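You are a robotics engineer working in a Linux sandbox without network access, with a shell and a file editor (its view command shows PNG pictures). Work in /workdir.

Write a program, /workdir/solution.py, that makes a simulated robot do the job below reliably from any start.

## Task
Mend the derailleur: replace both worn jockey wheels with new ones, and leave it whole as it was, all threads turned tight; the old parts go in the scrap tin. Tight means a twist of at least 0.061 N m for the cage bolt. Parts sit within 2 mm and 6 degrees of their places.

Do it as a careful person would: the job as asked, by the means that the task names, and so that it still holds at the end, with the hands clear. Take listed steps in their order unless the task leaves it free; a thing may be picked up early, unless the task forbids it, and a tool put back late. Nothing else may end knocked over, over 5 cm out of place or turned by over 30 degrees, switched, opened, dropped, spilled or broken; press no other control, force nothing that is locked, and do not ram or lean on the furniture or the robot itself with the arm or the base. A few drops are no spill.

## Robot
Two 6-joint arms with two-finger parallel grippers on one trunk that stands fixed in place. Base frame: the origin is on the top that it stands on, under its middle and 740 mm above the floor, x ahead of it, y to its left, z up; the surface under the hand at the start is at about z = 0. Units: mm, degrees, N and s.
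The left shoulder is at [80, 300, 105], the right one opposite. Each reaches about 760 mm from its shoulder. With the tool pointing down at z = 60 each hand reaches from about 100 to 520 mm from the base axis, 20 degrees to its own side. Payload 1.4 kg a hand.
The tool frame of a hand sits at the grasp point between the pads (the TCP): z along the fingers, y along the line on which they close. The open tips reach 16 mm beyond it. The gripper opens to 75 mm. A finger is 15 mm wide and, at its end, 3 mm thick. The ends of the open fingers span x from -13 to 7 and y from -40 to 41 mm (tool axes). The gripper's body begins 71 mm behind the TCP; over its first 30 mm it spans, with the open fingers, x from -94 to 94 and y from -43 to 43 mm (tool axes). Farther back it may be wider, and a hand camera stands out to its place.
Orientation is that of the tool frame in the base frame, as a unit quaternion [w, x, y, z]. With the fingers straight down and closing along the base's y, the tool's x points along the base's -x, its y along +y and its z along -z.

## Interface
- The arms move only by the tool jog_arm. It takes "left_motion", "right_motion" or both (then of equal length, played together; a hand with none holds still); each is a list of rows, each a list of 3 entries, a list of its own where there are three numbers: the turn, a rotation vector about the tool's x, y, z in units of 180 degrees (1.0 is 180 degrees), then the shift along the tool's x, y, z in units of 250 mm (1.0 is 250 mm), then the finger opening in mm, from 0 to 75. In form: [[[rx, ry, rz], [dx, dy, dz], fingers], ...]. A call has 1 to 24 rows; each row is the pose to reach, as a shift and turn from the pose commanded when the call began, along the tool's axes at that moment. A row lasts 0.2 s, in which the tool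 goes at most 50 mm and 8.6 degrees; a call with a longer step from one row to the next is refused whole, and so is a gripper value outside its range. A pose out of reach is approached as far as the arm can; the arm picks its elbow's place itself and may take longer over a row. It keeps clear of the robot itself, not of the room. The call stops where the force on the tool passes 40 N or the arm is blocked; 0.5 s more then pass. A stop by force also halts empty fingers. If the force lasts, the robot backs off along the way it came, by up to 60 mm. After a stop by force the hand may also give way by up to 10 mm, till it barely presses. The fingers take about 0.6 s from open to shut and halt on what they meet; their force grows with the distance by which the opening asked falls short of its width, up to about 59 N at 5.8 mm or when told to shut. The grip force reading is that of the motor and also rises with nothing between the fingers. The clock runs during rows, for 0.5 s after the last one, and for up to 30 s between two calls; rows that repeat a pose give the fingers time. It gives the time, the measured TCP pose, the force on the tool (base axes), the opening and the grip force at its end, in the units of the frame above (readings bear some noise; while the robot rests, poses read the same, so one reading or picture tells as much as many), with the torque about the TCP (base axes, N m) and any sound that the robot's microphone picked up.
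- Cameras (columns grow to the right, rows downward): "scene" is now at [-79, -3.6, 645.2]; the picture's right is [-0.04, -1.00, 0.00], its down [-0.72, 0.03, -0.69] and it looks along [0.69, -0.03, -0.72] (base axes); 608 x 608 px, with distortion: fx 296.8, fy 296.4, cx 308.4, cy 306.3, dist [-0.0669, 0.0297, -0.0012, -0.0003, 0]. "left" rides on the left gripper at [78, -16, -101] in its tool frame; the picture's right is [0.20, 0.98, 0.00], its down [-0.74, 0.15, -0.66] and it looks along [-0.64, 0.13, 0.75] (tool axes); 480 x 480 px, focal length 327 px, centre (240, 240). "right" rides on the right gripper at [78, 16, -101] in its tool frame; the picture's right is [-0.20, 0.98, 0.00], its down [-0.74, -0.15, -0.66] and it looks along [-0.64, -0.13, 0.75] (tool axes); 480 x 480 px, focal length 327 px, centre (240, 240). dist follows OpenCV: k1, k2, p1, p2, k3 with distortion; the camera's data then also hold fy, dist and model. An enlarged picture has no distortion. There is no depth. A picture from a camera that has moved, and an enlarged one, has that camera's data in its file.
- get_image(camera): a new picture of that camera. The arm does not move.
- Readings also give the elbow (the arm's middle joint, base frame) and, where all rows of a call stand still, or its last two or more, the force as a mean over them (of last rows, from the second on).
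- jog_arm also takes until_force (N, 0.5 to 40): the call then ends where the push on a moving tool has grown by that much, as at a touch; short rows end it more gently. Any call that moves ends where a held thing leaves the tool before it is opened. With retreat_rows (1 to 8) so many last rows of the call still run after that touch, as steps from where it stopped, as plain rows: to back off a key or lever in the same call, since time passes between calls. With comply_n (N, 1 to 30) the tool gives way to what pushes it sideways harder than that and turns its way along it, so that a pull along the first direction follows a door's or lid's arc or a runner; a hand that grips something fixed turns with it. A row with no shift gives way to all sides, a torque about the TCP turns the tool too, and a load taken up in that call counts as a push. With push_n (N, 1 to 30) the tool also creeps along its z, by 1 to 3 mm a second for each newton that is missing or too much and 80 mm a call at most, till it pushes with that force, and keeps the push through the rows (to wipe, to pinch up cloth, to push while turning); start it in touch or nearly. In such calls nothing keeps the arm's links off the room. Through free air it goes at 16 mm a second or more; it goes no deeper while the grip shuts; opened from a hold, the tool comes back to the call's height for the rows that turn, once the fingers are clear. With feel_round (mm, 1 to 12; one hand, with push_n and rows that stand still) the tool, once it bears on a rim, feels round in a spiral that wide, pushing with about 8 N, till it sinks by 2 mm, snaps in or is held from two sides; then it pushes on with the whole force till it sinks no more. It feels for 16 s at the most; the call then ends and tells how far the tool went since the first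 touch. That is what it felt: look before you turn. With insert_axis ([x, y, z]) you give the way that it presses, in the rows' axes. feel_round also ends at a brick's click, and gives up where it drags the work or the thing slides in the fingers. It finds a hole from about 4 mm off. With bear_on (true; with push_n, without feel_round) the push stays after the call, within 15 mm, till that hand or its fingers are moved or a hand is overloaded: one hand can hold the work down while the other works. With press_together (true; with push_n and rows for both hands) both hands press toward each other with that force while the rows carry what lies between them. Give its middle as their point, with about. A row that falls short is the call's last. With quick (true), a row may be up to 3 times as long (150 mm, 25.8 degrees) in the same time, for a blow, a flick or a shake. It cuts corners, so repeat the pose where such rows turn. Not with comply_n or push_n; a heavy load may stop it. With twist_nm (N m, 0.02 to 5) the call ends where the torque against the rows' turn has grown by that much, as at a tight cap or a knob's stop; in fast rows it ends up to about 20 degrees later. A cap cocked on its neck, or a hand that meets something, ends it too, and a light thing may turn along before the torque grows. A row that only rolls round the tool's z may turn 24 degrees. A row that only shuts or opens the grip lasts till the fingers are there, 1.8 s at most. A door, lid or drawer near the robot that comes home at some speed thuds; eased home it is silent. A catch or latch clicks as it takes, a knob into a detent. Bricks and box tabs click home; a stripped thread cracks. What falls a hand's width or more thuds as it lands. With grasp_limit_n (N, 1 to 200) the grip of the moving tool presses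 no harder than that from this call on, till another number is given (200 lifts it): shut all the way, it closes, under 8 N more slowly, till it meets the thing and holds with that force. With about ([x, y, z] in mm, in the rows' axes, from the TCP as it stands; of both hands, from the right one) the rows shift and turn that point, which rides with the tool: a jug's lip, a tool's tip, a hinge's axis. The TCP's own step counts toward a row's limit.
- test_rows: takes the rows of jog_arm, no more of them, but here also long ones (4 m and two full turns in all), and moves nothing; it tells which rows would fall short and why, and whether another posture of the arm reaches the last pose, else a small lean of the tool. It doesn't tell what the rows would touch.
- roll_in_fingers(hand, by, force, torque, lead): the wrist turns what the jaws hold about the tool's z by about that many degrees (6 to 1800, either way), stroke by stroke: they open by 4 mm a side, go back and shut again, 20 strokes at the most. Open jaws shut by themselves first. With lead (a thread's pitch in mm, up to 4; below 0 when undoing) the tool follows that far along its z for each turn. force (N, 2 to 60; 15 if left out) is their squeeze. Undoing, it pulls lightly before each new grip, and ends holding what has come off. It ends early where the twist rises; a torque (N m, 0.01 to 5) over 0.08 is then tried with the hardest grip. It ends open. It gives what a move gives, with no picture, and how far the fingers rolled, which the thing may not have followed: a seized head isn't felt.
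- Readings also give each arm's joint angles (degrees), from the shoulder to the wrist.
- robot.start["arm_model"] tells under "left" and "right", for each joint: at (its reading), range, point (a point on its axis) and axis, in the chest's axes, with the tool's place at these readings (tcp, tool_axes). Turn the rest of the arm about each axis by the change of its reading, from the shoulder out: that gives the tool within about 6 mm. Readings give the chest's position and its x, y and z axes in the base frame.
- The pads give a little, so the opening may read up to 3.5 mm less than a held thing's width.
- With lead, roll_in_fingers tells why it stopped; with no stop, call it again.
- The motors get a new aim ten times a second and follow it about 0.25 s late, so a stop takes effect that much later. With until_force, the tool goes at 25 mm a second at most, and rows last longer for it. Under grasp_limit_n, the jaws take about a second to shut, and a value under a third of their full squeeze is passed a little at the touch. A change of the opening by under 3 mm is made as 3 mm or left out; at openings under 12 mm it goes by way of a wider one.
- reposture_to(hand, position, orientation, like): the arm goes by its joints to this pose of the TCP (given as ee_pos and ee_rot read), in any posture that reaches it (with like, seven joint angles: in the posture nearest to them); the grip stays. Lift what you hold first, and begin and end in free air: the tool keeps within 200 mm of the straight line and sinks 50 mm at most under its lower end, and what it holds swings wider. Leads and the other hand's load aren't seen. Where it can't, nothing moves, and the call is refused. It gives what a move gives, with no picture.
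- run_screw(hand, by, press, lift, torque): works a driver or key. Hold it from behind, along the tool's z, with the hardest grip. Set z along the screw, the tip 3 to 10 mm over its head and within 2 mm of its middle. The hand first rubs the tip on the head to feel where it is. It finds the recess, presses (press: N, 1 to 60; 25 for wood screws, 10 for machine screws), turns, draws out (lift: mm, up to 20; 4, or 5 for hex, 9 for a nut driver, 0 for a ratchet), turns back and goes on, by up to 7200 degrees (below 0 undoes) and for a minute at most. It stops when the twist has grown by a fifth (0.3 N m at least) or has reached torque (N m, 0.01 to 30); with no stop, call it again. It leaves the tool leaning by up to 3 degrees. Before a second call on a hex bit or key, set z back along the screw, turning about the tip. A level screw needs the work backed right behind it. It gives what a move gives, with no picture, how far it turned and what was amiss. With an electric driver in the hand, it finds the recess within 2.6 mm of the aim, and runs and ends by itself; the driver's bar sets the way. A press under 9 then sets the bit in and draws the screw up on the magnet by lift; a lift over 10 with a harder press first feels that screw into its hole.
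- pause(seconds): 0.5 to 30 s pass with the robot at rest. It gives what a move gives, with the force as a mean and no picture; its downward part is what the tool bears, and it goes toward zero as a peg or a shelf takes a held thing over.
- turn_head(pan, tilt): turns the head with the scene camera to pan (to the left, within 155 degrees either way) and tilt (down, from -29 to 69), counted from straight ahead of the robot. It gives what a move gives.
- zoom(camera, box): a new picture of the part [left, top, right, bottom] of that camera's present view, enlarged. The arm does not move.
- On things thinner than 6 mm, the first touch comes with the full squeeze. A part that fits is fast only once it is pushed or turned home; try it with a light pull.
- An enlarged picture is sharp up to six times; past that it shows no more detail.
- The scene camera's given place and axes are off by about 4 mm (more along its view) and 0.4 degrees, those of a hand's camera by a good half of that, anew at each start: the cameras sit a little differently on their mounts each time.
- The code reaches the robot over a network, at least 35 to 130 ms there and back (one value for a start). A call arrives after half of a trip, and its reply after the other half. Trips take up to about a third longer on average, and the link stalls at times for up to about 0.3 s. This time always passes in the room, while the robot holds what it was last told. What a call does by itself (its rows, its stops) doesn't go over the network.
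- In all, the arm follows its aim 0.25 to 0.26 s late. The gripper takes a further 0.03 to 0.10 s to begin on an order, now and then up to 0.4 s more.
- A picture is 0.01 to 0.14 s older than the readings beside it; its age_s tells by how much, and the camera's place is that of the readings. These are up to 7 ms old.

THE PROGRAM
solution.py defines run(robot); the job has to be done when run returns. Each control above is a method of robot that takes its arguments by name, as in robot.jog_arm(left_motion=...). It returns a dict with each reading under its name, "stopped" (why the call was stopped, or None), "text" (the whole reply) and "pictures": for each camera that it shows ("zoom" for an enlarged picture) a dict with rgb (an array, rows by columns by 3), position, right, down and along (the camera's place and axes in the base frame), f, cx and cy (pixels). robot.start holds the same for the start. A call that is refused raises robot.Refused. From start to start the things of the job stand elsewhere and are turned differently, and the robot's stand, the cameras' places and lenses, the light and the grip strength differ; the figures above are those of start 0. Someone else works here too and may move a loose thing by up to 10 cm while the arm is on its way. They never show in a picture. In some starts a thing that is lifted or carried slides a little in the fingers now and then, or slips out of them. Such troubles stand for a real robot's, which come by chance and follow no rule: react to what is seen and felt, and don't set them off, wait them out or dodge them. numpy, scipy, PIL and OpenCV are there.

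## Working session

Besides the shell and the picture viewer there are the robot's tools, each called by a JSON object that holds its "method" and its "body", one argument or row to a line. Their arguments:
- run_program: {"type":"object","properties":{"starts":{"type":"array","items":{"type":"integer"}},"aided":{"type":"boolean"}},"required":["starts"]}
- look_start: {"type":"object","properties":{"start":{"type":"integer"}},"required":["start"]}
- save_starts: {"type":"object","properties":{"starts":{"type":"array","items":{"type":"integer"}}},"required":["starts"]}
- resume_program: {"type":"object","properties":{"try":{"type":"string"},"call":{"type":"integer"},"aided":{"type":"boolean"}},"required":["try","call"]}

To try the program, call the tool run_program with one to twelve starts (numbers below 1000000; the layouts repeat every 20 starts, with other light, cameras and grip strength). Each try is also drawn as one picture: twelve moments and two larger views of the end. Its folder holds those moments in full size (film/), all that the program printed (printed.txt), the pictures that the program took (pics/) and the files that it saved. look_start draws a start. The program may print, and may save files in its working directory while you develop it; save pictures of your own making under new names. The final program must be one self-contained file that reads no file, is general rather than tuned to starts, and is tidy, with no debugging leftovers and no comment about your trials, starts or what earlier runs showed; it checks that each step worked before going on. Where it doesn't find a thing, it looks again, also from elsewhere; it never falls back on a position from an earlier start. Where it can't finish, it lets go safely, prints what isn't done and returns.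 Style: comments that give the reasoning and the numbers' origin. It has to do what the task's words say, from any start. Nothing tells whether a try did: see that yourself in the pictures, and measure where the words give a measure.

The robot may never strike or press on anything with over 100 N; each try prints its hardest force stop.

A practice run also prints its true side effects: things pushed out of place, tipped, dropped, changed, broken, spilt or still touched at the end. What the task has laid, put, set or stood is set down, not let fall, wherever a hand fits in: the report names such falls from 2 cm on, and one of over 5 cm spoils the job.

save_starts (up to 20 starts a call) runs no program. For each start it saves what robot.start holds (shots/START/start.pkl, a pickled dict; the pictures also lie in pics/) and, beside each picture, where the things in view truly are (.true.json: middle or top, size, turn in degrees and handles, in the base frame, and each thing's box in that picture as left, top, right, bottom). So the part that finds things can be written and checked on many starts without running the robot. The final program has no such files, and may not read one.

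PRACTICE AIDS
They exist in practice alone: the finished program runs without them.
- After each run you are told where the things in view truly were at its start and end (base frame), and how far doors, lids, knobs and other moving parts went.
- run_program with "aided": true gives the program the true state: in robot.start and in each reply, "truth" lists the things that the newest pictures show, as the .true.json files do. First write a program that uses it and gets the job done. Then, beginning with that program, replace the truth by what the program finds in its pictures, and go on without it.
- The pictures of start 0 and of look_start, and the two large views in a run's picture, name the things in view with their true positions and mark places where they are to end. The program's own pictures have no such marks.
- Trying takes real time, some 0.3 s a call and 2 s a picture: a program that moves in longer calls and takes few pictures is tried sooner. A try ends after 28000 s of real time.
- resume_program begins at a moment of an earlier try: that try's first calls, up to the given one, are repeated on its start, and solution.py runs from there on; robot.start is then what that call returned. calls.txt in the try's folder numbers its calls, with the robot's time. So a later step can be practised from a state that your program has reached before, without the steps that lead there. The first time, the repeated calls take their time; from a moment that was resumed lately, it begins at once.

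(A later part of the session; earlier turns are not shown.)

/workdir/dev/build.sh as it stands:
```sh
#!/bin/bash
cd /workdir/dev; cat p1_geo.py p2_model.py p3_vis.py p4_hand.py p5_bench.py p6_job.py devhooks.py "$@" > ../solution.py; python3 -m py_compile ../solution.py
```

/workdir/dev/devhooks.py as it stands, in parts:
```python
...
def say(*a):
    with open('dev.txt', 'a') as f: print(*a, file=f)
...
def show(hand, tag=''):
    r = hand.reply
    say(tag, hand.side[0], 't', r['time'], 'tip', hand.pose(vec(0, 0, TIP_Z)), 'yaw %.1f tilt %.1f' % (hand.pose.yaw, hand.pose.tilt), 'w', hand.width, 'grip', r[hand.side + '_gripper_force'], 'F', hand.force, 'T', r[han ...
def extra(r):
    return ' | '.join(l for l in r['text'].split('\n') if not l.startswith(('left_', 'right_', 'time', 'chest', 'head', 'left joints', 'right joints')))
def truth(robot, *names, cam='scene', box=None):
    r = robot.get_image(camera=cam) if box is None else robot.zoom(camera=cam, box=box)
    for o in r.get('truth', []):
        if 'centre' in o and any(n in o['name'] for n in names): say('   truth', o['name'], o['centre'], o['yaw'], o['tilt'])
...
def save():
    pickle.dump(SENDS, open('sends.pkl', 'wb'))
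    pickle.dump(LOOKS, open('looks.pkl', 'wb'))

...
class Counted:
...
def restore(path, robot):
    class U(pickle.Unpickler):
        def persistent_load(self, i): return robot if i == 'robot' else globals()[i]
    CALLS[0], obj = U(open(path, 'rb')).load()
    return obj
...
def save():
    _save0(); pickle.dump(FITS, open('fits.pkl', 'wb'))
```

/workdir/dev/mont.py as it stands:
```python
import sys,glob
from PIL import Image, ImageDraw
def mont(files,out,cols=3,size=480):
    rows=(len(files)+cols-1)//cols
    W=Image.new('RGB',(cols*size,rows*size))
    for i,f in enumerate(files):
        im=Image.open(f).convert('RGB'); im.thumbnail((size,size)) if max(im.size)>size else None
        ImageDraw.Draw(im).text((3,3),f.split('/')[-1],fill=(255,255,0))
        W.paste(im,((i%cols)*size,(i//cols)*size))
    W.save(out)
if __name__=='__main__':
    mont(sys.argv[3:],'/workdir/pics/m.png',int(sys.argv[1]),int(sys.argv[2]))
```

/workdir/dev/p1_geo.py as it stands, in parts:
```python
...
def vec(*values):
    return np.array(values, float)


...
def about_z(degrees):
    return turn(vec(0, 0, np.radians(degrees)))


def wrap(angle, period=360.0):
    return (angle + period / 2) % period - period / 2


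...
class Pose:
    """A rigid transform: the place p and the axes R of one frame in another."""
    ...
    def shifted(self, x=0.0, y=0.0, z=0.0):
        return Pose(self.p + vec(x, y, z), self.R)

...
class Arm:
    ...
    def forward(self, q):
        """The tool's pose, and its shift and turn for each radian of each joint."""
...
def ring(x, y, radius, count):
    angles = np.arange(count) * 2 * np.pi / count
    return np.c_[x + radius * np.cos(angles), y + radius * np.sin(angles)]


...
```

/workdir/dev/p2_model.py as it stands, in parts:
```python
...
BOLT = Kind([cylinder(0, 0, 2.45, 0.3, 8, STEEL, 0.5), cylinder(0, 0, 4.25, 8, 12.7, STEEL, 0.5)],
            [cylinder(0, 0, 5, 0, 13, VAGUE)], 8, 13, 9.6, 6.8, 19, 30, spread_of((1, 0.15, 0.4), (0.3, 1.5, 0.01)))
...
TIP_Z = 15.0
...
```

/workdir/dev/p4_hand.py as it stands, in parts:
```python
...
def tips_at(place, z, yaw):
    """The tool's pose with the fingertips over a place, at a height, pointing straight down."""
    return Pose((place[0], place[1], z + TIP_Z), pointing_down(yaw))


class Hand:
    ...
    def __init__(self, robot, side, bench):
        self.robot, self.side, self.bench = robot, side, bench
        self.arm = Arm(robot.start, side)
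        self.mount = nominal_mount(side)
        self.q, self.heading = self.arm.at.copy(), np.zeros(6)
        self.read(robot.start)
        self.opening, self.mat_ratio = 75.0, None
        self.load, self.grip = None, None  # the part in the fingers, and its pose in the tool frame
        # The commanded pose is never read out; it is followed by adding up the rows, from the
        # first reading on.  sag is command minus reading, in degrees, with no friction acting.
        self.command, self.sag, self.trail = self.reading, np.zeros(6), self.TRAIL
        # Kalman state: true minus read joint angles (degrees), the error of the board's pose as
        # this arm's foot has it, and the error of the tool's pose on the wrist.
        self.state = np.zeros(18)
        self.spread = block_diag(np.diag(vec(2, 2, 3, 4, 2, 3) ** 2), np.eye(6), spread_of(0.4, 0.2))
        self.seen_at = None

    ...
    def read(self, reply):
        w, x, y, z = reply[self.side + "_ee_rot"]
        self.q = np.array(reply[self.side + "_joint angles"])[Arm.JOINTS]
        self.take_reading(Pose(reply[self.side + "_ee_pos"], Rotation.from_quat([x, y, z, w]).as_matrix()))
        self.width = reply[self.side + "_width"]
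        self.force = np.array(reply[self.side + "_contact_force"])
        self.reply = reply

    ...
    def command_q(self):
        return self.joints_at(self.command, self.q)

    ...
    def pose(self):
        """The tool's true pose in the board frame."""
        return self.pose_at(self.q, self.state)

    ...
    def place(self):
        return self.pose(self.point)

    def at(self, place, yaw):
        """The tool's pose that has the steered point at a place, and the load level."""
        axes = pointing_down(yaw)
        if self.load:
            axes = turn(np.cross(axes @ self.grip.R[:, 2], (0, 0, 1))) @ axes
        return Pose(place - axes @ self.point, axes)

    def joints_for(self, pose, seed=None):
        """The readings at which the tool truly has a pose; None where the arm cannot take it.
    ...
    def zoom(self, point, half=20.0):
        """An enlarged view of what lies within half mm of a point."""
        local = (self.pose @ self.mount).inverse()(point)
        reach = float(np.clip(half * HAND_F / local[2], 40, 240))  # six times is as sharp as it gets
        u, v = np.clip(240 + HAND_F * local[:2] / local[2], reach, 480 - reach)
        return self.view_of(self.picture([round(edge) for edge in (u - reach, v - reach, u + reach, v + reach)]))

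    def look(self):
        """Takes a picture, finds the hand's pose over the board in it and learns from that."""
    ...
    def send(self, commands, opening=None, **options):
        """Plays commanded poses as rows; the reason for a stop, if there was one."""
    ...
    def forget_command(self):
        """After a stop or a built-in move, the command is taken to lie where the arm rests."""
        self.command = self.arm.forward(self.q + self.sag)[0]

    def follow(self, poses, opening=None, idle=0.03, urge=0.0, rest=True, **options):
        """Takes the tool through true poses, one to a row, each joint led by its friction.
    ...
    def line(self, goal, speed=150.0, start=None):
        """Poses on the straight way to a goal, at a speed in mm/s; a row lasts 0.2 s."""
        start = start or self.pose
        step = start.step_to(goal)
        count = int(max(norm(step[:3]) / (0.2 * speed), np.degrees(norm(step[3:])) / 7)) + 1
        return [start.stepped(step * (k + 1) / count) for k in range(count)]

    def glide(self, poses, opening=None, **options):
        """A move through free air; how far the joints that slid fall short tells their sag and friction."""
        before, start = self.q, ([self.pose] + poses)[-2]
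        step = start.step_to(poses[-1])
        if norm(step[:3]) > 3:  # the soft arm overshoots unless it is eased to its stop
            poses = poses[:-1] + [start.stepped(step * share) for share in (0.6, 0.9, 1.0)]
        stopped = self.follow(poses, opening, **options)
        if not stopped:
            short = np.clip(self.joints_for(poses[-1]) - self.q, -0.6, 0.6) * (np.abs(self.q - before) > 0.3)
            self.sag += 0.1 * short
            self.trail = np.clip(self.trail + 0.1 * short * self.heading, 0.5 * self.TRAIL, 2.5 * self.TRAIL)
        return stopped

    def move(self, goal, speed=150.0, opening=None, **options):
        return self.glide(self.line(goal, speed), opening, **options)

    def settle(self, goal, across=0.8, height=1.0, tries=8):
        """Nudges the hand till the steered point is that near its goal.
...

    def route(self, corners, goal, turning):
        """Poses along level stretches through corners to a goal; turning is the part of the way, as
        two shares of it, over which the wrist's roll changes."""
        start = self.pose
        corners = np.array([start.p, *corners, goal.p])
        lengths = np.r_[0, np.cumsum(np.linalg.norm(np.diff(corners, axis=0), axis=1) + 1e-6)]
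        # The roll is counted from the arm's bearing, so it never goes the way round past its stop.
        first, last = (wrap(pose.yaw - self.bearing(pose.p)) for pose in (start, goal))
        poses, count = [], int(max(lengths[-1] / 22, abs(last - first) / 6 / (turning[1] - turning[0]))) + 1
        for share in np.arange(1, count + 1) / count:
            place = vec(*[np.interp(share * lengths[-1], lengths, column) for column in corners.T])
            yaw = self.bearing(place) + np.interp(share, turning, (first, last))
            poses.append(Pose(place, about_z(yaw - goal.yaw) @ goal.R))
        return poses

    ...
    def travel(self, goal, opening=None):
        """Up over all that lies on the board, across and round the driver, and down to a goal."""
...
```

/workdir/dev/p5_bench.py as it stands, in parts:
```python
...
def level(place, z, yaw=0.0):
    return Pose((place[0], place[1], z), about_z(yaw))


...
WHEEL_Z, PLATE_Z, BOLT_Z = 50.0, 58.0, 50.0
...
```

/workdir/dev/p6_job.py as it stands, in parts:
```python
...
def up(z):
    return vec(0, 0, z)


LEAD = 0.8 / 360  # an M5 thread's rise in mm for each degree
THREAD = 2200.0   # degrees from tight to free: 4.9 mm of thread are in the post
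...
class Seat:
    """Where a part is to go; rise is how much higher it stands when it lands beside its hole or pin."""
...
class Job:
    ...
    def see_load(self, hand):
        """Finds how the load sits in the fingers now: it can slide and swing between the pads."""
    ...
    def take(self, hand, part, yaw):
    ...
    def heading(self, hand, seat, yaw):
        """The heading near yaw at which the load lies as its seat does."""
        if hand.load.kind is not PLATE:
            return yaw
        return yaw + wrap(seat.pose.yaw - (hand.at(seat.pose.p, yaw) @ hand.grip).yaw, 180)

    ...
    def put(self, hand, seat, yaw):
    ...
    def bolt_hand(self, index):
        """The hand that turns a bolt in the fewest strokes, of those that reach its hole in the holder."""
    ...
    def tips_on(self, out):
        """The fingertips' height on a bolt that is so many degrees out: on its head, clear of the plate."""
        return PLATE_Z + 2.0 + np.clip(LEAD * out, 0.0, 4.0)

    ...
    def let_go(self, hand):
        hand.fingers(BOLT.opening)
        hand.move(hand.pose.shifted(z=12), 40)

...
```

```bash
cd /workdir; grep -v "^stroke" runs/023_start0/dev.txt | cut -c1-220; grep "^stroke" runs/023_start0/dev.txt | cut -c1-150 | head -40
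```

```text
mount right 79 0.86 [0.6  3.08 0.7 ]
mount left 77 0.84 [ 1.73  1.46 -1.8 ]
  fit 0 board 604 0.76 [323.22 -61.68  -3.92] yaw 0.1 tilt 0.6 moved [0. 0. 0.] [0. 0. 0.]
  fit 1 board 614 0.77 [323.39 -61.64  -4.31] yaw 0.1 tilt 0.6 moved [0. 0. 0.] [0. 0. 0.]
  fit 2 tin 98 0.94 [  49.31 -212.39    9.02] yaw 1.4 tilt 0.0 moved [0. 0. 0.] [0. 0. 0.]
bolt hand [('right', array([ -3.86, -47.57, 132.43,  33.31])), ('left', array([  90.13, -166.01, -126.01,  -91.37]))]
bolt hand [('right', array([ -3.86, -38.89, 141.11,  39.55])), ('left', array([  -2.76, -145.92,   34.08, -160.33]))]
bolt hand [('right', array([ -3.86, -38.89, 141.11,  39.55])), ('left', array([  -2.76, -145.92,   34.08, -160.33]))]
holds left cage bolt [ 1.79  0.   25.49] r t 405.9 tip [-41.43  36.91  65.39] yaw 141.1 tilt 0.6 w 6.6 grip 50.6 F [2.1 2.5 2.9] T [-0.05, 0.05, -0.03]  
  fit 3 held left cage bolt 28 0.85 [ -93.08 -101.71   41.93] yaw -102.0 tilt 3.7 moved [ 0.4   0.14 -0.  ] [ 2.21 -2.7   0.03]
  IN left cage bolt 0 (-0.1 -0.2 sunk 4.6 F-1) home 9.0 [ 0.06  0.52 -1.04]
DONE left cage bolt [ -94.94 -100.48   19.  ] t 429.6 calls 183 [([239.0, -156.0, 26.0], -169.0, 0), ([294.0, -91.0, 59.0], -78.0, 0)]
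bolt hand [('right', array([ -3.86, -47.57, 132.43,  33.31])), ('left', array([  90.13, -166.01, -126.01,  -91.37]))]
bolt hand [('right', array([ -3.86, -47.57, 132.43,  33.31])), ('left', array([  90.13, -166.01, -126.01,  -91.37]))]
holds right cage bolt [ 2.66  0.   25.18] r t 570.5 tip [-41.62 -34.02  65.1 ] yaw 132.7 tilt 0.6 w 6.2 grip 46.6 F [1.3 2.4 1.4] T [0.02, 0.08, -0.02]  
  fit 4 held right cage bolt 24 0.62 [ -94.   -129.03   41.66] yaw -99.8 tilt 0.3 moved [ 0.38  0.29 -0.  ] [-0.02  0.05  0.  ]
  out right cage bolt 0 (0.4 0.1 sunk 0.8 F3) (0.1 0.6 sunk 0.8 F3) (-0.5 1.0 sunk 0.7 F1) (-0.3 1.1 sunk 0.8 F4)
  fit 5 held right cage bolt 26 0.84 [ -95.21 -127.39   41.61] yaw -99.3 tilt 3.8 moved [0.64 0.25 0.08] [ 2.1  -3.11 -0.01]
  out right cage bolt 1 (1.0 1.3 sunk 0.0 F4) (0.8 1.1 sunk -0.1 F2) (0.4 1.3 sunk -0.1 F2) (0.9 1.0 sunk 0.2 F2)
  fit 6 held right cage bolt 28 0.88 [ -96.41 -128.34   41.44] yaw -98.8 tilt 1.1 moved [ 0.09 -0.01  0.01] [ 0.46 -0.72  0.  ]
  out right cage bolt 2 (1.2 1.2 sunk 0.5 F6) (0.8 0.9 sunk 0.3 F4) (0.5 0.8 sunk 0.3 F3) (0.9 0.5 sunk 0.3 F3)
  fit 7 held right cage bolt 27 0.87 [ -93.23 -129.73   41.19] yaw -99.8 tilt 0.7 moved [ 0.02  0.08 -0.08] [ 0.15 -0.27  0.  ]
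  out right cage bolt 3 (-0.1 1.4 sunk 0.4 F4) (-0.5 2.0 sunk 0.2 F5) (-0.4 1.4 sunk 0.0 F3) (0.2 1.2 sunk 0.4 F4)
  fit 8 held right cage bolt 26 0.84 [ -96.61 -127.5    40.83] yaw -98.8 tilt 0.5 moved [ 0.   -0.01  0.01] [ 0.04 -0.07  0.  ]
  out right cage bolt 4 (0.3 -0.3 sunk 0.7 F3) (0.4 -0.6 sunk 0.7 F2) (-0.1 -0.1 sunk 0.7 F3) (0.1 0.0 sunk 0.7 F3)
  fit 9 held right cage bolt 27 0.87 [ -94.87 -131.51   41.68] yaw -99.4 tilt 0.3 moved [ 0.01  0.03 -0.02] [ 0.06 -0.11  0.  ]
  IN right cage bolt 5 (0.4 0.4 sunk 0.6 F2) (0.3 1.2 sunk 0.6 F3) (-1.2 0.1 sunk 2.4 F1) (-0.9 -1.1 sunk 5.2 F-2) home 8.2 [ 0.83 -0.41 -0.19]
DONE right cage bolt [ -94.17 -129.41   19.  ] t 678.0 calls 316 [([239.0, -156.0, 26.0], -169.0, 0), ([240.0, -184.0, 26.0], -177.0, 0)]
CHECKPOINT bolts call 316
choose cage plate [np.float64(1.2), np.float64(91.2)] right [ -84. -215.   24.] (90.0, 90.0)
  fit 10 cage plate 145 0.68 [-39.61   0.77  58.14] yaw -0.9 tilt 0.5 moved [0.39 0.77 0.14] [ 0.42  0.16 -0.88]
  fit 11 cage plate 81 0.73 [-40.01   0.79  58.23] yaw -0.7 tilt 0.5 moved [-0.41  0.03  0.1 ] [0.02 0.01 0.15]
holds cage plate [ 0.09 -0.01  9.78] r t 694.5 tip [-40.03   0.91  53.01] yaw 89.1 tilt 0.3 w 14.8 grip 37.4 F [0.8 0.3 0.5] T [0.0, 0.01, 0.03]  
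DONE cage plate [ -82.   -215.03   24.  ] t 713.0 calls 339 [([253.0, -270.0, 22.0], -90.0, 0)]
choose right worn wheel [np.float64(0.6), np.float64(91.8)] right [  23.82 -213.01   17.  ] (np.float64(82.43447882541636), np.float64(-4.943267000212273))
holds right worn wheel [-1.32 -0.05 11.53] r t 730.1 tip [-40.22 -37.3   46.52] yaw 82.3 tilt 0.2 w 47.2 grip 35.6 F [-2.8 -2.2  0.7] T [0.03, -0.03, -0.03]  
  look 26 right t 742.6 fit 29 0.88 tip [  24.87 -214.33   18.41] surprise [ 0.35 -0.55 -0.81] yaw -5.1 tilt 0.6 chi -4
DONE right worn wheel [  23.2  -214.14   17.  ] t 750.7 calls 360 [([295.0, -19.0, 50.0], -90.0, 0), ([359.0, -269.0, 17.0], -178.0, 0)]
choose left worn wheel [np.float64(0.7), np.float64(91.6)] right [  74.81 -211.76   17.  ] (np.float64(51.10927381153675), np.float64(4.503814692652753))
holds left worn wheel [ 0.17  0.56 10.59] r t 772.4 tip [-39.45  35.78  45.59] yaw 51.0 tilt 0.2 w 46.8 grip 35.1 F [-0.7 -1.6 -0.4] T [0.03, 0.0, 0.03]  
  look 29 right t 786.4 fit 31 0.94 tip [  76.91 -212.72   20.37] surprise [ 0.07 -0.67  0.7 ] yaw 4.5 tilt 0.5 chi -1
DONE left worn wheel [  76.32 -212.13   17.  ] t 793.5 calls 383 [([412.0, -267.0, 17.0], -137.0, 0), ([359.0, -269.0, 17.0], -178.0, 0)]
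CHECKPOINT bare call 383
choose right new wheel [np.float64(0.3), np.float64(1.2)] right [-40. -36.  50.] (np.float64(63.48434018421966), np.float64(82.43447882541636))
  fit 12 post 0 88 1.0 [-39.68 -37.02  56.  ] yaw -0.0 tilt 0.0 moved [ 0.32 -1.02 -0.  ] [ 0. -0. -0.]
  fit 13 right new wheel 204 0.9 [-69.8  145.07  24.87] yaw -8.2 tilt 0.2 moved [ 0.2   0.07 -0.13] [ 0.21 -0.04 -8.2 ]
  fit 14 right new wheel 179 0.89 [-69.5  145.27  24.66] yaw -8.5 tilt 0.3 moved [ 0.3   0.2  -0.21] [-0.06 -0.19 -0.29]
holds right new wheel [-0.55 -0.06  9.12] r t 827.4 tip [-69.83 144.85  18.78] yaw 63.2 tilt 0.5 w 47.2 grip 35.3 F [2.  3.7 0.1] T [-0.03, 0.03, -0.02]  
  fit 15 held right new wheel 178 0.89 [-40.3  -35.89  68.28] yaw 10.9 tilt 0.6 moved [ 0.02  0.09 -0.08] [ 0.19 -0.06  0.04]
  out right new wheel 0 (1.5 -0.2 sunk 0.4 F0) (1.6 0.1 sunk 0.3 F2) (2.2 -0.5 sunk 0.2 F4) (1.7 -0.3 sunk 0.3 F1)
  fit 16 held right new wheel 181 0.89 [-37.85 -39.31  67.45] yaw 10.6 tilt 0.3 moved [ 0.02  0.07 -0.08] [ 0.01 -0.01 -0.05]
  out right new wheel 1 (0.6 0.3 sunk 0.3 F2) (0.5 -0.1 sunk 0.7 F-0) (0.4 -0.0 sunk 0.4 F2) (-0.1 0.1 sunk 0.6 F1)
  fit 17 held right new wheel 178 0.89 [-38.68 -36.91  66.91] yaw 10.8 tilt 0.3 moved [-0.   -0.03  0.1 ] [-0.18 -0.   -0.02]
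  out right new wheel 2 (1.1 0.0 sunk 0.1 F1) (0.7 0.5 sunk 0.2 F3) (-0.2 1.4 sunk 0.3 F2) (0.3 0.7 sunk 0.3 F2)
  fit 18 held right new wheel 181 0.9 [-37.54 -37.74  65.77] yaw 10.6 tilt 0.3 moved [ 0.01  0.04 -0.04] [-0.22  0.   -0.05]
  out right new wheel 3 (1.0 0.1 sunk 0.4 F3) (0.9 0.1 sunk 0.5 F4) (0.3 0.6 sunk 0.4 F4) (-0.3 0.7 sunk 0.6 F1)
  fit 19 held right new wheel 174 0.87 [-40.46 -35.86  65.54] yaw 10.7 tilt 0.5 moved [0.01 0.   0.02] [-0.48  0.1  -0.04]
  IN right new wheel 4 (-0.1 1.1 sunk 3.7 F-0) home 7.5 [0.62 0.34 2.46]
DONE right new wheel [-39.06 -36.68  50.  ] t 926.8 calls 475 [([296.0, -92.0, 50.0], -72.0, 0), ([265.0, 175.0, 25.0], -90.0, 0)]
choose left new wheel [np.float64(90.1), np.float64(0.6)] left [-40.  36.  50.] (np.float64(-34.681993456569046), np.float64(-75.91626417549848))
  fit 20 post 1 86 0.98 [-40.04  36.11  56.  ] yaw -0.0 tilt 0.0 moved [-0.04  0.11  0.  ] [-0. -0. -0.]
  fit 21 left new wheel 218 0.91 [-69.32 229.88  24.77] yaw -8.3 tilt 0.4 moved [ 0.68 -0.12 -0.23] [ 0.36 -0.2  -8.33]
  fit 22 left new wheel 191 0.88 [-69.38 229.35  24.67] yaw -8.1 tilt 0.4 moved [-0.05 -0.54 -0.1 ] [-0.07 -0.07  0.27]
holds left new wheel [ 0.6   0.26 10.41] l t 957.6 tip [-69.05 228.79  20.08] yaw -35.1 tilt 0.2 w 46.8 grip 35.3 F [ 0.4 -1.5  0.4] T [0.04, -0.01, 0.02]  
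  fit 23 held left new wheel 172 0.83 [-38.84  39.55  66.36] yaw -48.9 tilt 0.6 moved [-0.07  0.09  0.18] [0.22 0.14 0.04]
  out left new wheel 0 (0.4 0.4 sunk 0.8 F2) (-0.3 0.0 sunk 0.1 F0) (0.3 0.4 sunk 0.7 F-0) (0.3 -0.0 sunk 0.7 F0)
  fit 24 held left new wheel 172 0.86 [-37.4   39.37  64.46] yaw -48.4 tilt 0.3 moved [-0.01  0.03  0.04] [-0.14 -0.03  0.06]
  IN left new wheel 1 (0.9 0.2 sunk 1.2 F2) (-0.7 -0.8 sunk 0.6 F4) (-0.2 -0.6 sunk 1.8 F1) (-0.6 -0.2 sunk 3.0 F0) home 9.9 [ 0.46 -0.63  0.14]
DONE left new wheel [-39.57  35.48  50.  ] t 1010.4 calls 529 [([296.0, -91.0, 50.0], -72.0, 0), ([296.0, -20.0, 50.0], -131.0, 0)]
CHECKPOINT wheels call 529
choose cage plate [np.float64(1.7), np.float64(90.7)] right [-39.86  -0.45  58.  ] (90.03755245987344, 90.27959959460026)
  fit 25 post 0 77 0.88 [-39.69 -36.82  56.  ] yaw 0.0 tilt 0.0 moved [-0.01  0.2  -0.  ] [-0.  0.  0.]
  fit 26 post 1 88 1.0 [-39.6   35.31  56.  ] yaw 0.0 tilt 0.0 moved [ 0.44 -0.8   0.  ] [ 0. -0.  0.]
  fit 27 cage plate 143 0.7 [ -82.2  -215.86   23.73] yaw -0.4 tilt 0.7 moved [-0.19 -0.83 -0.27] [-0.62  0.38 -0.43]
  fit 28 cage plate 82 0.77 [ -81.91 -215.84   23.42] yaw 0.1 tilt 0.7 moved [ 0.29  0.01 -0.31] [0.64 0.28 0.44]
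holds cage plate [-0.51  0.08 11.1 ] r t 1041.4 tip [ -81.83 -216.34   19.53] yaw 89.9 tilt 0.2 w 14.8 grip 37.7 F [2.1 2.  0.4] T [-0.06, 0.0, 0.0]  
  fit 29 held cage plate 71 0.66 [-40.87  -2.23  64.38] yaw -0.3 tilt 0.2 moved [ 0.16  0.1  -0.23] [ 0.1  -0.02 -0.14]
  out cage plate 0 (-1.3 0.9 sunk 0.6 F1) (-0.6 0.1 sunk 0.7 F1) (-0.5 -0.0 sunk 0.6 F1) (1.7 0.3 sunk 0.6 F0)
  fit 30 held cage plate 79 0.71 [-39.48  -0.93  65.59] yaw 0.1 tilt 0.5 moved [-0.05  0.05 -0.12] [0.46 0.01 0.11]
  IN cage plate 1 (-0.3 1.3 sunk 1.3 F0) home 1.7 [0.32 0.71 0.29]
DONE cage plate [-39.33  -0.04  58.  ] t 1081.1 calls 576 [([295.0, -55.0, 56.0], -90.0, 0)]
CHECKPOINT plated call 576
stroke 0 r t 55.5 tip [-39.95 -38.75  61.27] yaw 132.2 tilt 0.8 w 6.2 grip 48.4 F [2.7 0.8 0.3] T [-0.01, 0.1, -0.06]  
stroke 180 r t 72.5 tip [-40.51 -35.93  61.6 ] yaw 132.2 tilt 0.2 w 6.2 grip 53.0 F [2.7 2.2 0.3] T [-0.03, 0.05, -0.01]  
stroke 360 r t 88.6 tip [-40.99 -35.37  62.12] yaw 132.6 tilt 0.4 w 6.2 grip 53.6 F [3.  3.  2.1] T [-0.1, 0.17, -0.09]  
stroke 540 r t 105.4 tip [-41.39 -34.95  62.27] yaw 132.5 tilt 0.5 w 6.2 grip 54.5 F [ 3.   2.7 -0.1] T [-0.04, 0.08, -0.05]  
stroke 720 r t 126.0 tip [-40.73 -35.97  62.46] yaw 132.0 tilt 0.0 w 6.2 grip 52.4 F [1.8 1.2 1.4] T [0.02, -0.02, -0.03]  
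stroke 900 r t 142.5 tip [-40.39 -35.83  63.61] yaw 132.1 tilt 0.1 w 6.2 grip 52.7 F [2.4 2.  2.3] T [0.04, 0.08, -0.08]  
stroke 0 r t 171.9 tip [-42.65  37.39  61.11] yaw 141.3 tilt 0.4 w 6.6 grip 48.5 F [2.4 3.2 2.1] T [-0.08, 0.06, -0.07]  
stroke 180 r t 189.6 tip [-41.32  36.03  61.86] yaw 141.2 tilt 0.0 w 6.2 grip 46.6 F [ 0.7 -0.7  0.3] T [0.0, -0.08, -0.05]  
stroke 360 r t 207.5 tip [-41.96  36.56  61.  ] yaw 141.1 tilt 0.5 w 6.6 grip 49.6 F [2.8 2.4 1.2] T [-0.03, 0.06, -0.05]  
stroke 540 r t 224.8 tip [-41.98  36.54  62.91] yaw 140.8 tilt 0.2 w 6.2 grip 52.6 F [1.3 2.5 1.9] T [0.05, 0.06, -0.07]  
stroke 720 r t 242.5 tip [-41.98  36.62  63.64] yaw 141.2 tilt 0.3 w 6.2 grip 52.0 F [3.2 3.9 1.8] T [-0.07, 0.01, -0.04]  
stroke 900 r t 259.1 tip [-41.95  36.65  63.9 ] yaw 141.0 tilt 0.1 w 6.2 grip 53.9 F [2.2 2.7 0.3] T [0.05, 0.08, -0.06]  
stroke 1080 r t 275.5 tip [-42.04  36.6   64.2 ] yaw 141.3 tilt 0.3 w 6.2 grip 52.5 F [1.5 2.3 0.1] T [0.02, 0.06, -0.02]  
stroke 1260 r t 292.0 tip [-42.01  36.93  64.69] yaw 141.2 tilt 0.5 w 6.2 grip 53.1 F [1.2 1.1 0.9] T [-0.03, 0.09, -0.03]  
stroke 1440 r t 308.4 tip [-42.24  37.39  64.58] yaw 140.9 tilt 0.4 w 6.2 grip 46.5 F [2.4 2.5 0.2] T [-0.06, 0.05, 0.01]  
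stroke 1620 r t 328.9 tip [-42.21  37.11  65.32] yaw 140.9 tilt 0.4 w 6.2 grip 52.0 F [1.9 1.8 1.8] T [-0.04, 0.08, -0.06]  
stroke 1800 r t 348.2 tip [-41.9   36.72  65.49] yaw 141.2 tilt 0.2 w 6.2 grip 49.8 F [2.  2.8 0.3] T [0.04, 0.0, -0.04]  
stroke 1980 r t 368.9 tip [-41.73  37.27  64.64] yaw 141.3 tilt 0.4 w 6.6 grip 50.0 F [2.6 2.6 1.1] T [-0.02, 0.01, -0.01]  
stroke 2160 r t 386.8 tip [-42.12  37.72  65.54] yaw 141.2 tilt 0.1 w 6.2 grip 48.9 F [1.1 1.8 1. ] T [-0.07, 0.02, -0.03]  
stroke 2340 r t 405.9 tip [-42.19  37.46  65.15] yaw 141.2 tilt 0.6 w 6.6 grip 50.6 F [2.1 2.5 2.9] T [-0.05, 0.05, -0.03]  
stroke 1080 r t 453.2 tip [-41.21 -35.46  62.33] yaw 132.1 tilt 0.2 w 6.6 grip 38.2 F [2.4 2.4 0.4] T [0.0, 0.03, -0.03]  
stroke 1260 r t 472.4 tip [-41.28 -35.53  64.17] yaw 132.0 tilt 0.4 w 6.2 grip 54.3 F [1.6 1.2 2.5] T [0.02, -0.02, -0.05]  
stroke 1440 r t 488.9 tip [-41.56 -35.07  64.89] yaw 132.5 tilt 0.2 w 6.2 grip 53.7 F [1.7 1.5 2.6] T [-0.07, 0.02, -0.03]  
stroke 1620 r t 505.1 tip [-41.   -35.69  64.99] yaw 132.2 tilt 0.1 w 6.2 grip 53.7 F [2.9 1.4 0.4] T [0.02, 0.03, -0.06]  
stroke 1800 r t 521.4 tip [-41.44 -34.86  65.91] yaw 132.3 tilt 0.3 w 6.2 grip 51.8 F [2.2 3.5 2.3] T [-0.16, 0.07, -0.05]  
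stroke 1980 r t 537.7 tip [-40.9  -34.5   65.34] yaw 132.6 tilt 0.4 w 6.2 grip 53.3 F [2.1 2.1 2.2] T [-0.04, 0.03, -0.05]  
stroke 2160 r t 554.3 tip [-40.52 -34.49  65.72] yaw 132.6 tilt 0.2 w 6.2 grip 52.0 F [2.  2.4 2.3] T [-0.03, 0.07, -0.07]  
stroke 2340 r t 570.5 tip [-41.41 -33.9   65.1 ] yaw 132.6 tilt 0.3 w 6.2 grip 46.6 F [1.3 2.4 1.4] T [0.02, 0.08, -0.02]  
```

View /workdir/runs/023_start0/film.png

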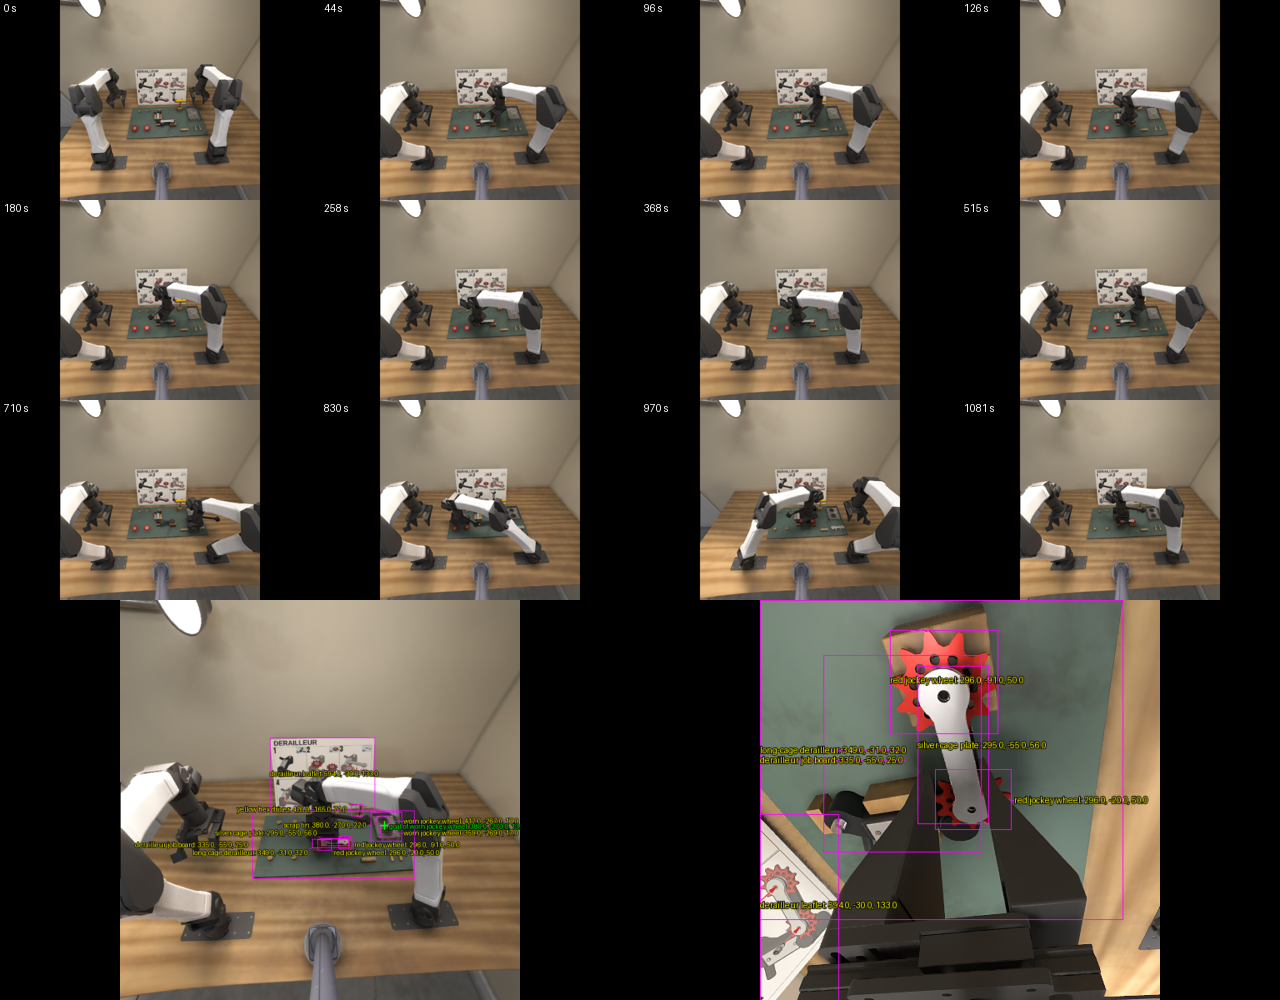

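```bash
cd /workdir; grep -n "feel_round\|push_n\|twist_nm" dev/*.py | cut -c1-220; ls -la --time-style=full-iso runs/023_start0/{solution.py,ck_bolts.pkl,ck_plated.pkl,fit000.jpg,film.png}; ls runs/023_start0/pics | wc -l; ls runs/01[2-6]*/ | head -60
```

```text
-rw-r--r-- 1 agent agent  19365 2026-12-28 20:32:41.378197635 +0000 runs/023_start0/ck_bolts.pkl
-rw-r--r-- 1 agent agent  18969 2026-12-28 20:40:22.659498615 +0000 runs/023_start0/ck_plated.pkl
-rw-r--r-- 1 agent agent 932848 1970-01-01 00:00:00.000000000 +0000 runs/023_start0/film.png
-rw-r--r-- 1 agent agent 214730 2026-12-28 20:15:05.902245036 +0000 runs/023_start0/fit000.jpg
-rw-r--r-- 1 agent agent  74590 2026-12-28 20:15:01.738452564 +0000 runs/023_start0/solution.py
184
runs/012_start0/:
calls.txt
ck_b2.pkl
ck_bolts.pkl
dev.txt
film
film.png
look000.jpg
look001.jpg
look002.jpg
look003.jpg
look004.jpg
look005.jpg
look006.jpg
look007.jpg
look008.jpg
look009.jpg
look010.jpg
look011.jpg
looks.pkl
pics
printed.txt
sends.pkl
solution.py

runs/013_start0/:
calls.txt
ck_bolts.pkl
dev.txt
film
film.png
look000.jpg
look001.jpg
look002.jpg
look003.jpg
look004.jpg
look005.jpg
look006.jpg
look007.jpg
look008.jpg
look009.jpg
look010.jpg
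look011.jpg
look012.jpg
look013.jpg
look014.jpg
look015.jpg
looks.pkl
pics
printed.txt
sends.pkl
solution.py

runs/014_start0/:
calls.txt
ck_bare.pkl
dev.txt
film
film.png
look000.jpg
```

```bash
cd /workdir; python3 dev/mont.py 3 480 runs/023_start0/fit004.jpg runs/023_start0/fit006.jpg runs/023_start0/fit012.jpg runs/023_start0/fit016.jpg runs/023_start0/fit026.jpg runs/023_start0/fit030.jpg
```

```text
(no output)
```

View /workdir/pics/m.png

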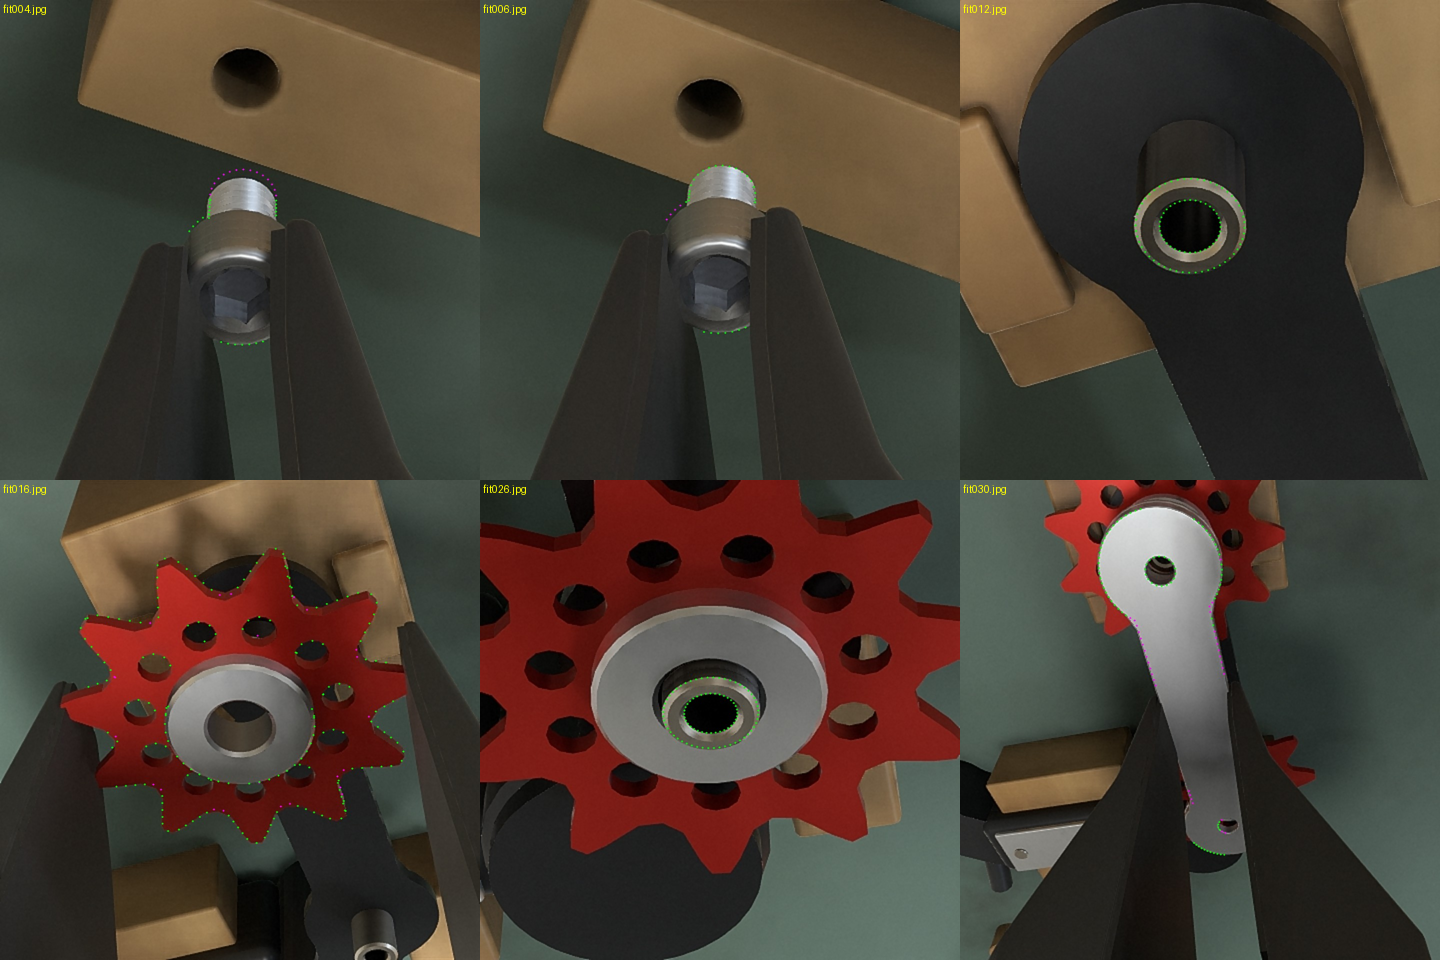

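```bash
cd /workdir; for d in runs/022_* runs/006_* runs/009_* runs/010_*; do echo $d $(find $d -maxdepth 1 -type f -newermt 2020-01-01 -printf '%TT\n' | sort | sed -n '1p;$p' | cut -c1-8) $(tail -1 $d/calls.txt); done; cat dev/e12.py dev/e13.py | head -90; nproc
```

```text
runs/022_start0 20:07:43 20:09:47 127 195.8 s jog_arm
runs/022_start1 20:07:43 20:09:49 127 198.9 s jog_arm
runs/022_start2 20:07:44 20:09:47 127 198.9 s jog_arm
runs/006_start1 17:32:56 17:33:21 34 38.6 s zoom
runs/006_start2 17:32:56 17:33:21 34 38.8 s zoom
runs/006_start3 17:32:56 17:33:21 34 37.4 s zoom
runs/006_start4 17:32:56 17:33:20 34 38.3 s zoom
runs/009_start1 17:52:24 17:54:49 122 204.4 s jog_arm
runs/009_start13 17:52:24 17:54:51 122 212.4 s jog_arm
runs/009_start6 17:52:24 17:54:50 123 214.9 s jog_arm
runs/010_start0 17:59:01 18:00:44 104 205.5 s pause
runs/010_start6 17:59:01 18:00:46 104 212.8 s pause
def pick(robot, H, xy, z, yaw, opening, force, *names):
    H.move(tip_at(*xy, max(z + 15, 70), yaw), opening=opening); H.look()
    H.move(tip_at(*xy, z + 8, yaw), 50); H.settle(tip_at(*xy, z + 8, yaw), .8, 2)
    H.move(tip_at(*xy, z, yaw), 25); H.settle(tip_at(*xy, z, yaw), 1.2, .8); show(H, 'at')
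    H.fingers(0, grasp_limit_n=force); H.look(); show(H, 'shut'); H.zoom(H.tips, 32); truth(robot, *names, cam=H.side)
    return H.pose
def run(robot):
    global VERBOSE; VERBOSE = 0
    robot = Counted(robot)
    try:
        bench, H = restore('/workdir/runs/013_start0/ck_bolts.pkl', robot)
        H.move(tip_at(-80, -80, 85, 80))
        g = pick(robot, H, (-40, -.5), 53, 90, 30, 25, 'plate'); bench.things.pop('plate')
        H.move(H.pose.shifted(z=10), 20); show(H, 'up'); H.zoom(H.tips, 50); truth(robot, 'plate', 'worn', cam=H.side)
        H.move(H.pose.shifted(z=15)); H.move(tip_at(-84, -215, 75, 90)); H.move(tip_at(-84, -215, 28, 90), 60); H.look(); H.settle(tip_at(-84, -215, 24, 90))
        H.move(tip_at(-84, -215, 17, 90), 15); show(H, 'down'); H.fingers(30); H.move(H.pose.shifted(z=25), 50); H.zoom(vec(-84, -215, 22), 50); truth(robot, 'plate', cam=H.side)
        H.move(H.pose.shifted(z=45))
        for i, spot in ((0, (20, -235)), (1, (70, -235))):
            pick(robot, H, POSTS[i], 47, 70, 62, 25, 'worn'); bench.things.pop(('worn', i))
            H.move(H.pose.shifted(z=16), 20); show(H, 'up'); H.zoom(H.tips, 32); truth(robot, 'worn', cam=H.side)
            H.move(H.pose.shifted(z=15)); H.move(tip_at(-10, -200, 80, 0)); H.move(tip_at(*spot, 80, -30)); H.move(tip_at(*spot, 25, -30), 60); H.look()
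            H.move(tip_at(*spot, 13, -30), 20); show(H, 'down'); H.fingers(56); H.move(H.pose.shifted(z=30), 50); H.look(); truth(robot, 'worn', 'tin', cam=H.side)
            H.move(tip_at(*spot, 80, -30)); H.move(tip_at(-20, -180, 80, 20))
        H.move(tip_at(-40, -36, 75, 60), opening=60); H.look(); H.zoom(vec(-40, -36, 50), 18)
        H.move(tip_at(-40, 36, 75, 60)); H.look(); H.zoom(vec(-40, 36, 50), 18)
        H.move(tip_at(-70, -100, 100, 40)); H.move(Pose(bench.board.inverse()(vec(220, -340, 140)), pointing_down(0)))
        checkpoint('bare', robot, (bench, H))
    finally: save()
def insert(H, held, hole, top, R, depth, need):
    hole = vec(*hole)
    def over(xy, z): return Pose(vec(*xy, z) - R @ held, R)
    H.move(over(hole, top + 8), 50); H.look()
    for attempt in range(6):
        H.settle(over(hole, top + 2.5), .6, 1.3, 6)
        H.follow(H.line(over(hole, top - depth), 12)); at = H.pose(held); H.look(); at2 = H.pose(held)
        say('   landed', at - vec(*hole, top), at2 - vec(*hole, top), H.force)
        if at2[2] < top - need: return True
        H.glide([over(hole, top + 3)])
def run(robot):
    global VERBOSE; VERBOSE = 0
    robot = Counted(robot)
    try:
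        bench, H = restore('/workdir/runs/014_start0/ck_bare.pkl', robot)
        robot.start = pickle.load(open('/workdir/shots/0/start.pkl', 'rb')); L = start_hand(robot, bench, 'left')
        L.move(Pose(bench.board.inverse()(vec(280, 290, 135)), pointing_down(0))); L.move(tip_at(-70, 150, 100, -45)); L.look()
        def wheel(L, i, yaw, yaw2):
            g = pick(robot, L, PEGS[i], 21.5, yaw, 62, 25, 'red'); bench.things.pop(('new', i)); held = g.inverse()(vec(*PEGS[i], 21)); say('held', held)
            L.move(L.pose.shifted(z=20), 20); show(L, 'up'); L.zoom(L.tips, 32); truth(robot, 'red', cam=L.side)
            L.move(tip_at(*PEGS[i], 72, yaw)); show(L, 'high'); L.move(tip_at(*POSTS[i], 72, yaw2))
            insert(L, held, POSTS[i], 56, pointing_down(yaw2), 11, 7); truth(robot, 'red', cam=L.side)
            L.fingers(60); L.move(L.pose.shifted(z=25), 50); L.zoom(vec(*POSTS[i], 52), 32); truth(robot, 'red', cam=L.side)
        wheel(L, 1, -40, -55)
        L.move(tip_at(-70, 150, 100, -45)); L.move(Pose(bench.board.inverse()(vec(220, 340, 140)), pointing_down(0)))
        H.move(tip_at(-70, 0, 85, 55)); wheel(H, 0, 60, 60)
        H.move(tip_at(-84, -215, 80, 90))
        g = pick(robot, H, (-84, -214), 19, 90, 30, 25, 'plate'); held = g.inverse()(vec(-84, -214, 20))
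        H.move(tip_at(-84, -215, 75, 90), 60); H.move(tip_at(-40, 0, 75, 90)); H.look()
        checkpoint('plate', robot, (bench, H, L, held))
        insert(H, held, (-40, -.5), 56, pointing_down(90), 4.5, 1.2); H.zoom(H.tips, 50); truth(robot, 'plate', 'cage der', cam='right')
        H.fingers(28); H.move(H.pose.shifted(z=20), 50); H.zoom(vec(-40, -36, 58), 18); truth(robot, 'plate', cam='right')
        H.move(tip_at(-40, 50, 75, 90)); H.zoom(vec(-40, 36, 58), 18)
        checkpoint('plated', robot, (bench, H, L))
    finally: save()
2
```

```bash
cd /workdir/dev; python3 - <<'EOF'
s=open('p4_hand.py').read()
s=s.replace('''        self.command, self.sag, self.trail = self.reading, np.zeros(6), self.TRAIL
''','''        self.command, self.sag, self.trail = self.reading, np.zeros(6), self.TRAIL
        self.doubt = np.full(6, 0.15 ** 2)  # the sag's variance
''')
s=s.replace('''        self.command = self.arm.forward(self.q + self.sag)[0]
''','''        self.command, self.doubt = self.arm.forward(self.q + self.sag)[0], np.full(6, 1.5 ** 2)
''')
s=s.replace('''            short = np.clip(self.joints_for(poses[-1]) - self.q, -0.6, 0.6) * (np.abs(self.q - before) > 0.3)
            self.sag += 0.1 * short
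            self.trail = np.clip(self.trail + 0.1 * short * self.heading, 0.5 * self.TRAIL, 2.5 * self.TRAIL)
''','''            slid, scatter = np.abs(self.q - before) > 0.3, self.doubt + 0.2 ** 2  # a joint lands 0.2 degrees at random
            short = np.clip(self.joints_for(poses[-1]) - self.q, -3 * scatter ** 0.5, 3 * scatter ** 0.5) * slid
            gain = slid * self.doubt / scatter
            self.sag, self.doubt = self.sag + gain * short, (1 - gain) * self.doubt + 0.02 ** 2
            self.trail = np.clip(self.trail + 0.1 * (1 - gain) * short * self.heading, 0.5 * self.TRAIL, 2.5 * self.TRAIL)
''')
s=s.replace('''    def route(self, corners''','''    def roll(self, degrees, opening, **options):
        """Sets the fingers and then turns the wrist's last joint alone, so that the other joints stay put.

        Above 0 is anticlockwise from above.  Such rows may turn 24 degrees each.
        """
        angles = np.linspace(0, -degrees, int(abs(degrees) / 23) + 2)
        self.heading[5] = np.sign(degrees * self.arm.axes[5, 2])
        return self.send([self.command @ Pose(R=about_z(angle)) for angle in [*angles, -degrees]], opening, **options)

    def route(self, corners''')
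open('p4_hand.py','w').write(s)
EOF
cat > e17.py <<'EOF'
def trials(job, hand, seat, yaw, n, press, enough, hover, name, methods='AB', wiggle=0):
    rng = np.random.default_rng(1)
    def over(shift, rise, dyaw=0): return hand.at(seat.pose.p + np.r_[shift, seat.rise + rise], job.heading(hand, seat, yaw) + dyaw)
    def st(): return '(%.1f %.1f s%.1f F%.0f)' % (*(hand.place - seat.pose.p)[:2], seat.pose.p[2] + seat.rise - hand.place[2], hand.force[2])
    def sunk(): return seat.pose.p[2] + seat.rise - hand.place[2]
    for k in range(n):
        m = methods[k % len(methods)]
        hand.move(over(vec(0, 0), hover), 30); job.look(hand); job.see_load(hand); t0 = hand.reply['time']
        a = rng.uniform(0, 6.28); aim = 1.3 * vec(np.cos(a), np.sin(a))
        hand.move(over(aim, 2), 30); hand.settle(over(aim, 2), 1.0, 1.3, 3)
        log = [st()]
        if m == 'A':
            hand.follow(hand.line(over(aim, -press), 12), rest=False); log.append(st())
            for r in (1.2, 2.0, 2.8, 3.6, 4.4):
                if sunk() > enough: break
                c = ring(0, 0, r, 9)
                hand.follow([over(aim + x, -press, wiggle * np.sin(j * 1.4)) for j, x in enumerate([*c, c[0]])], rest=False); log.append(st())
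        else:
            hand.follow(hand.line(over(aim, -1), 12)); log.append(st())
            try:
                hand.send([hand.command] * 3, push_n=6, feel_round=3); log += [st(), extra(hand.reply)]
            except robot_.Refused as e: log.append(str(e))
            hand.forget_command()
        t1 = hand.reply['time']
        hand.follow(hand.line(over(hand.place[:2] - seat.pose.p[:2], -seat.rise - 1.5), 12)); log.append('home ' + st()); hand.look(); log.append(st())
        say(name, m, 'aim', aim, '%.0fs' % (t1 - t0), *log, 'sag', hand.sag)
        if k < n - 1: hand.move(hand.pose.shifted(z=sunk() + 3), 15)
def strokes(job, hand, index, yaws, n, out, first=False, **opt):
    bolt = job.bench.bolts[index]; sweep = yaws[1] - yaws[0]
    for k in range(n):
        if not (first and k == 0):
            back = yaws[0] - (yaws[1] + wrap(hand.pose.yaw - yaws[1]))
            hand.roll(back if abs(wrap(hand.pose.yaw - yaws[0])) > 20 else 0, BOLT.opening)
            if k < 2: job.look(hand)
            hand.settle(tips_at(job.bench.posts[index], job.tips_on(out), yaws[0]), 1.8, 0.9, 4)
        p0 = hand.pose(vec(0, 0, TIP_Z))
        hand.roll(sweep, 0, **opt); out += sweep
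        show(hand, 'stroke %d from %s lag %.2f' % (out, p0, (hand.command_q() - hand.q)[5]))
    return out
def run(robot):
    global robot_
    robot_ = robot = Counted(robot)
    try:
        job = restore('/workdir/runs/023_start0/ck_plated.pkl', robot); B = job.bench
        for h in B.hands: h.doubt = np.full(6, .1 ** 2)
        hand, low, high, yaw = job.bolt_hand(0); bolt = B.bolts[0]
        job.take(hand, bolt, yaw)
        seat = Seat(level(B.posts[0], BOLT_Z + LEAD * THREAD), 3.1)
        hand.travel(hand.at(seat.pose.p + up(12), high))
        trials(job, hand, seat, high, 10, 4.5, 1.8, 9, 'bolt')
        truth(robot, 'bolt', 'plate', 'derail', cam=hand.side)
        hand.load = None
        out = strokes(job, hand, 0, (high, low), 3, THREAD, True); truth(robot, 'bolt', 'plate', cam=hand.side)
        out = strokes(job, hand, 0, (high, low), 8, out); truth(robot, 'bolt', 'plate', cam=hand.side)
        out = strokes(job, hand, 0, (high, low), 6, out); truth(robot, 'bolt', 'plate', 'derail', cam=hand.side)
        job.let_go(hand); hand.zoom(vec(*B.posts[0], 60), 15)
    finally: save()
EOF
./build.sh e17.py
```

```text
(no output)
```

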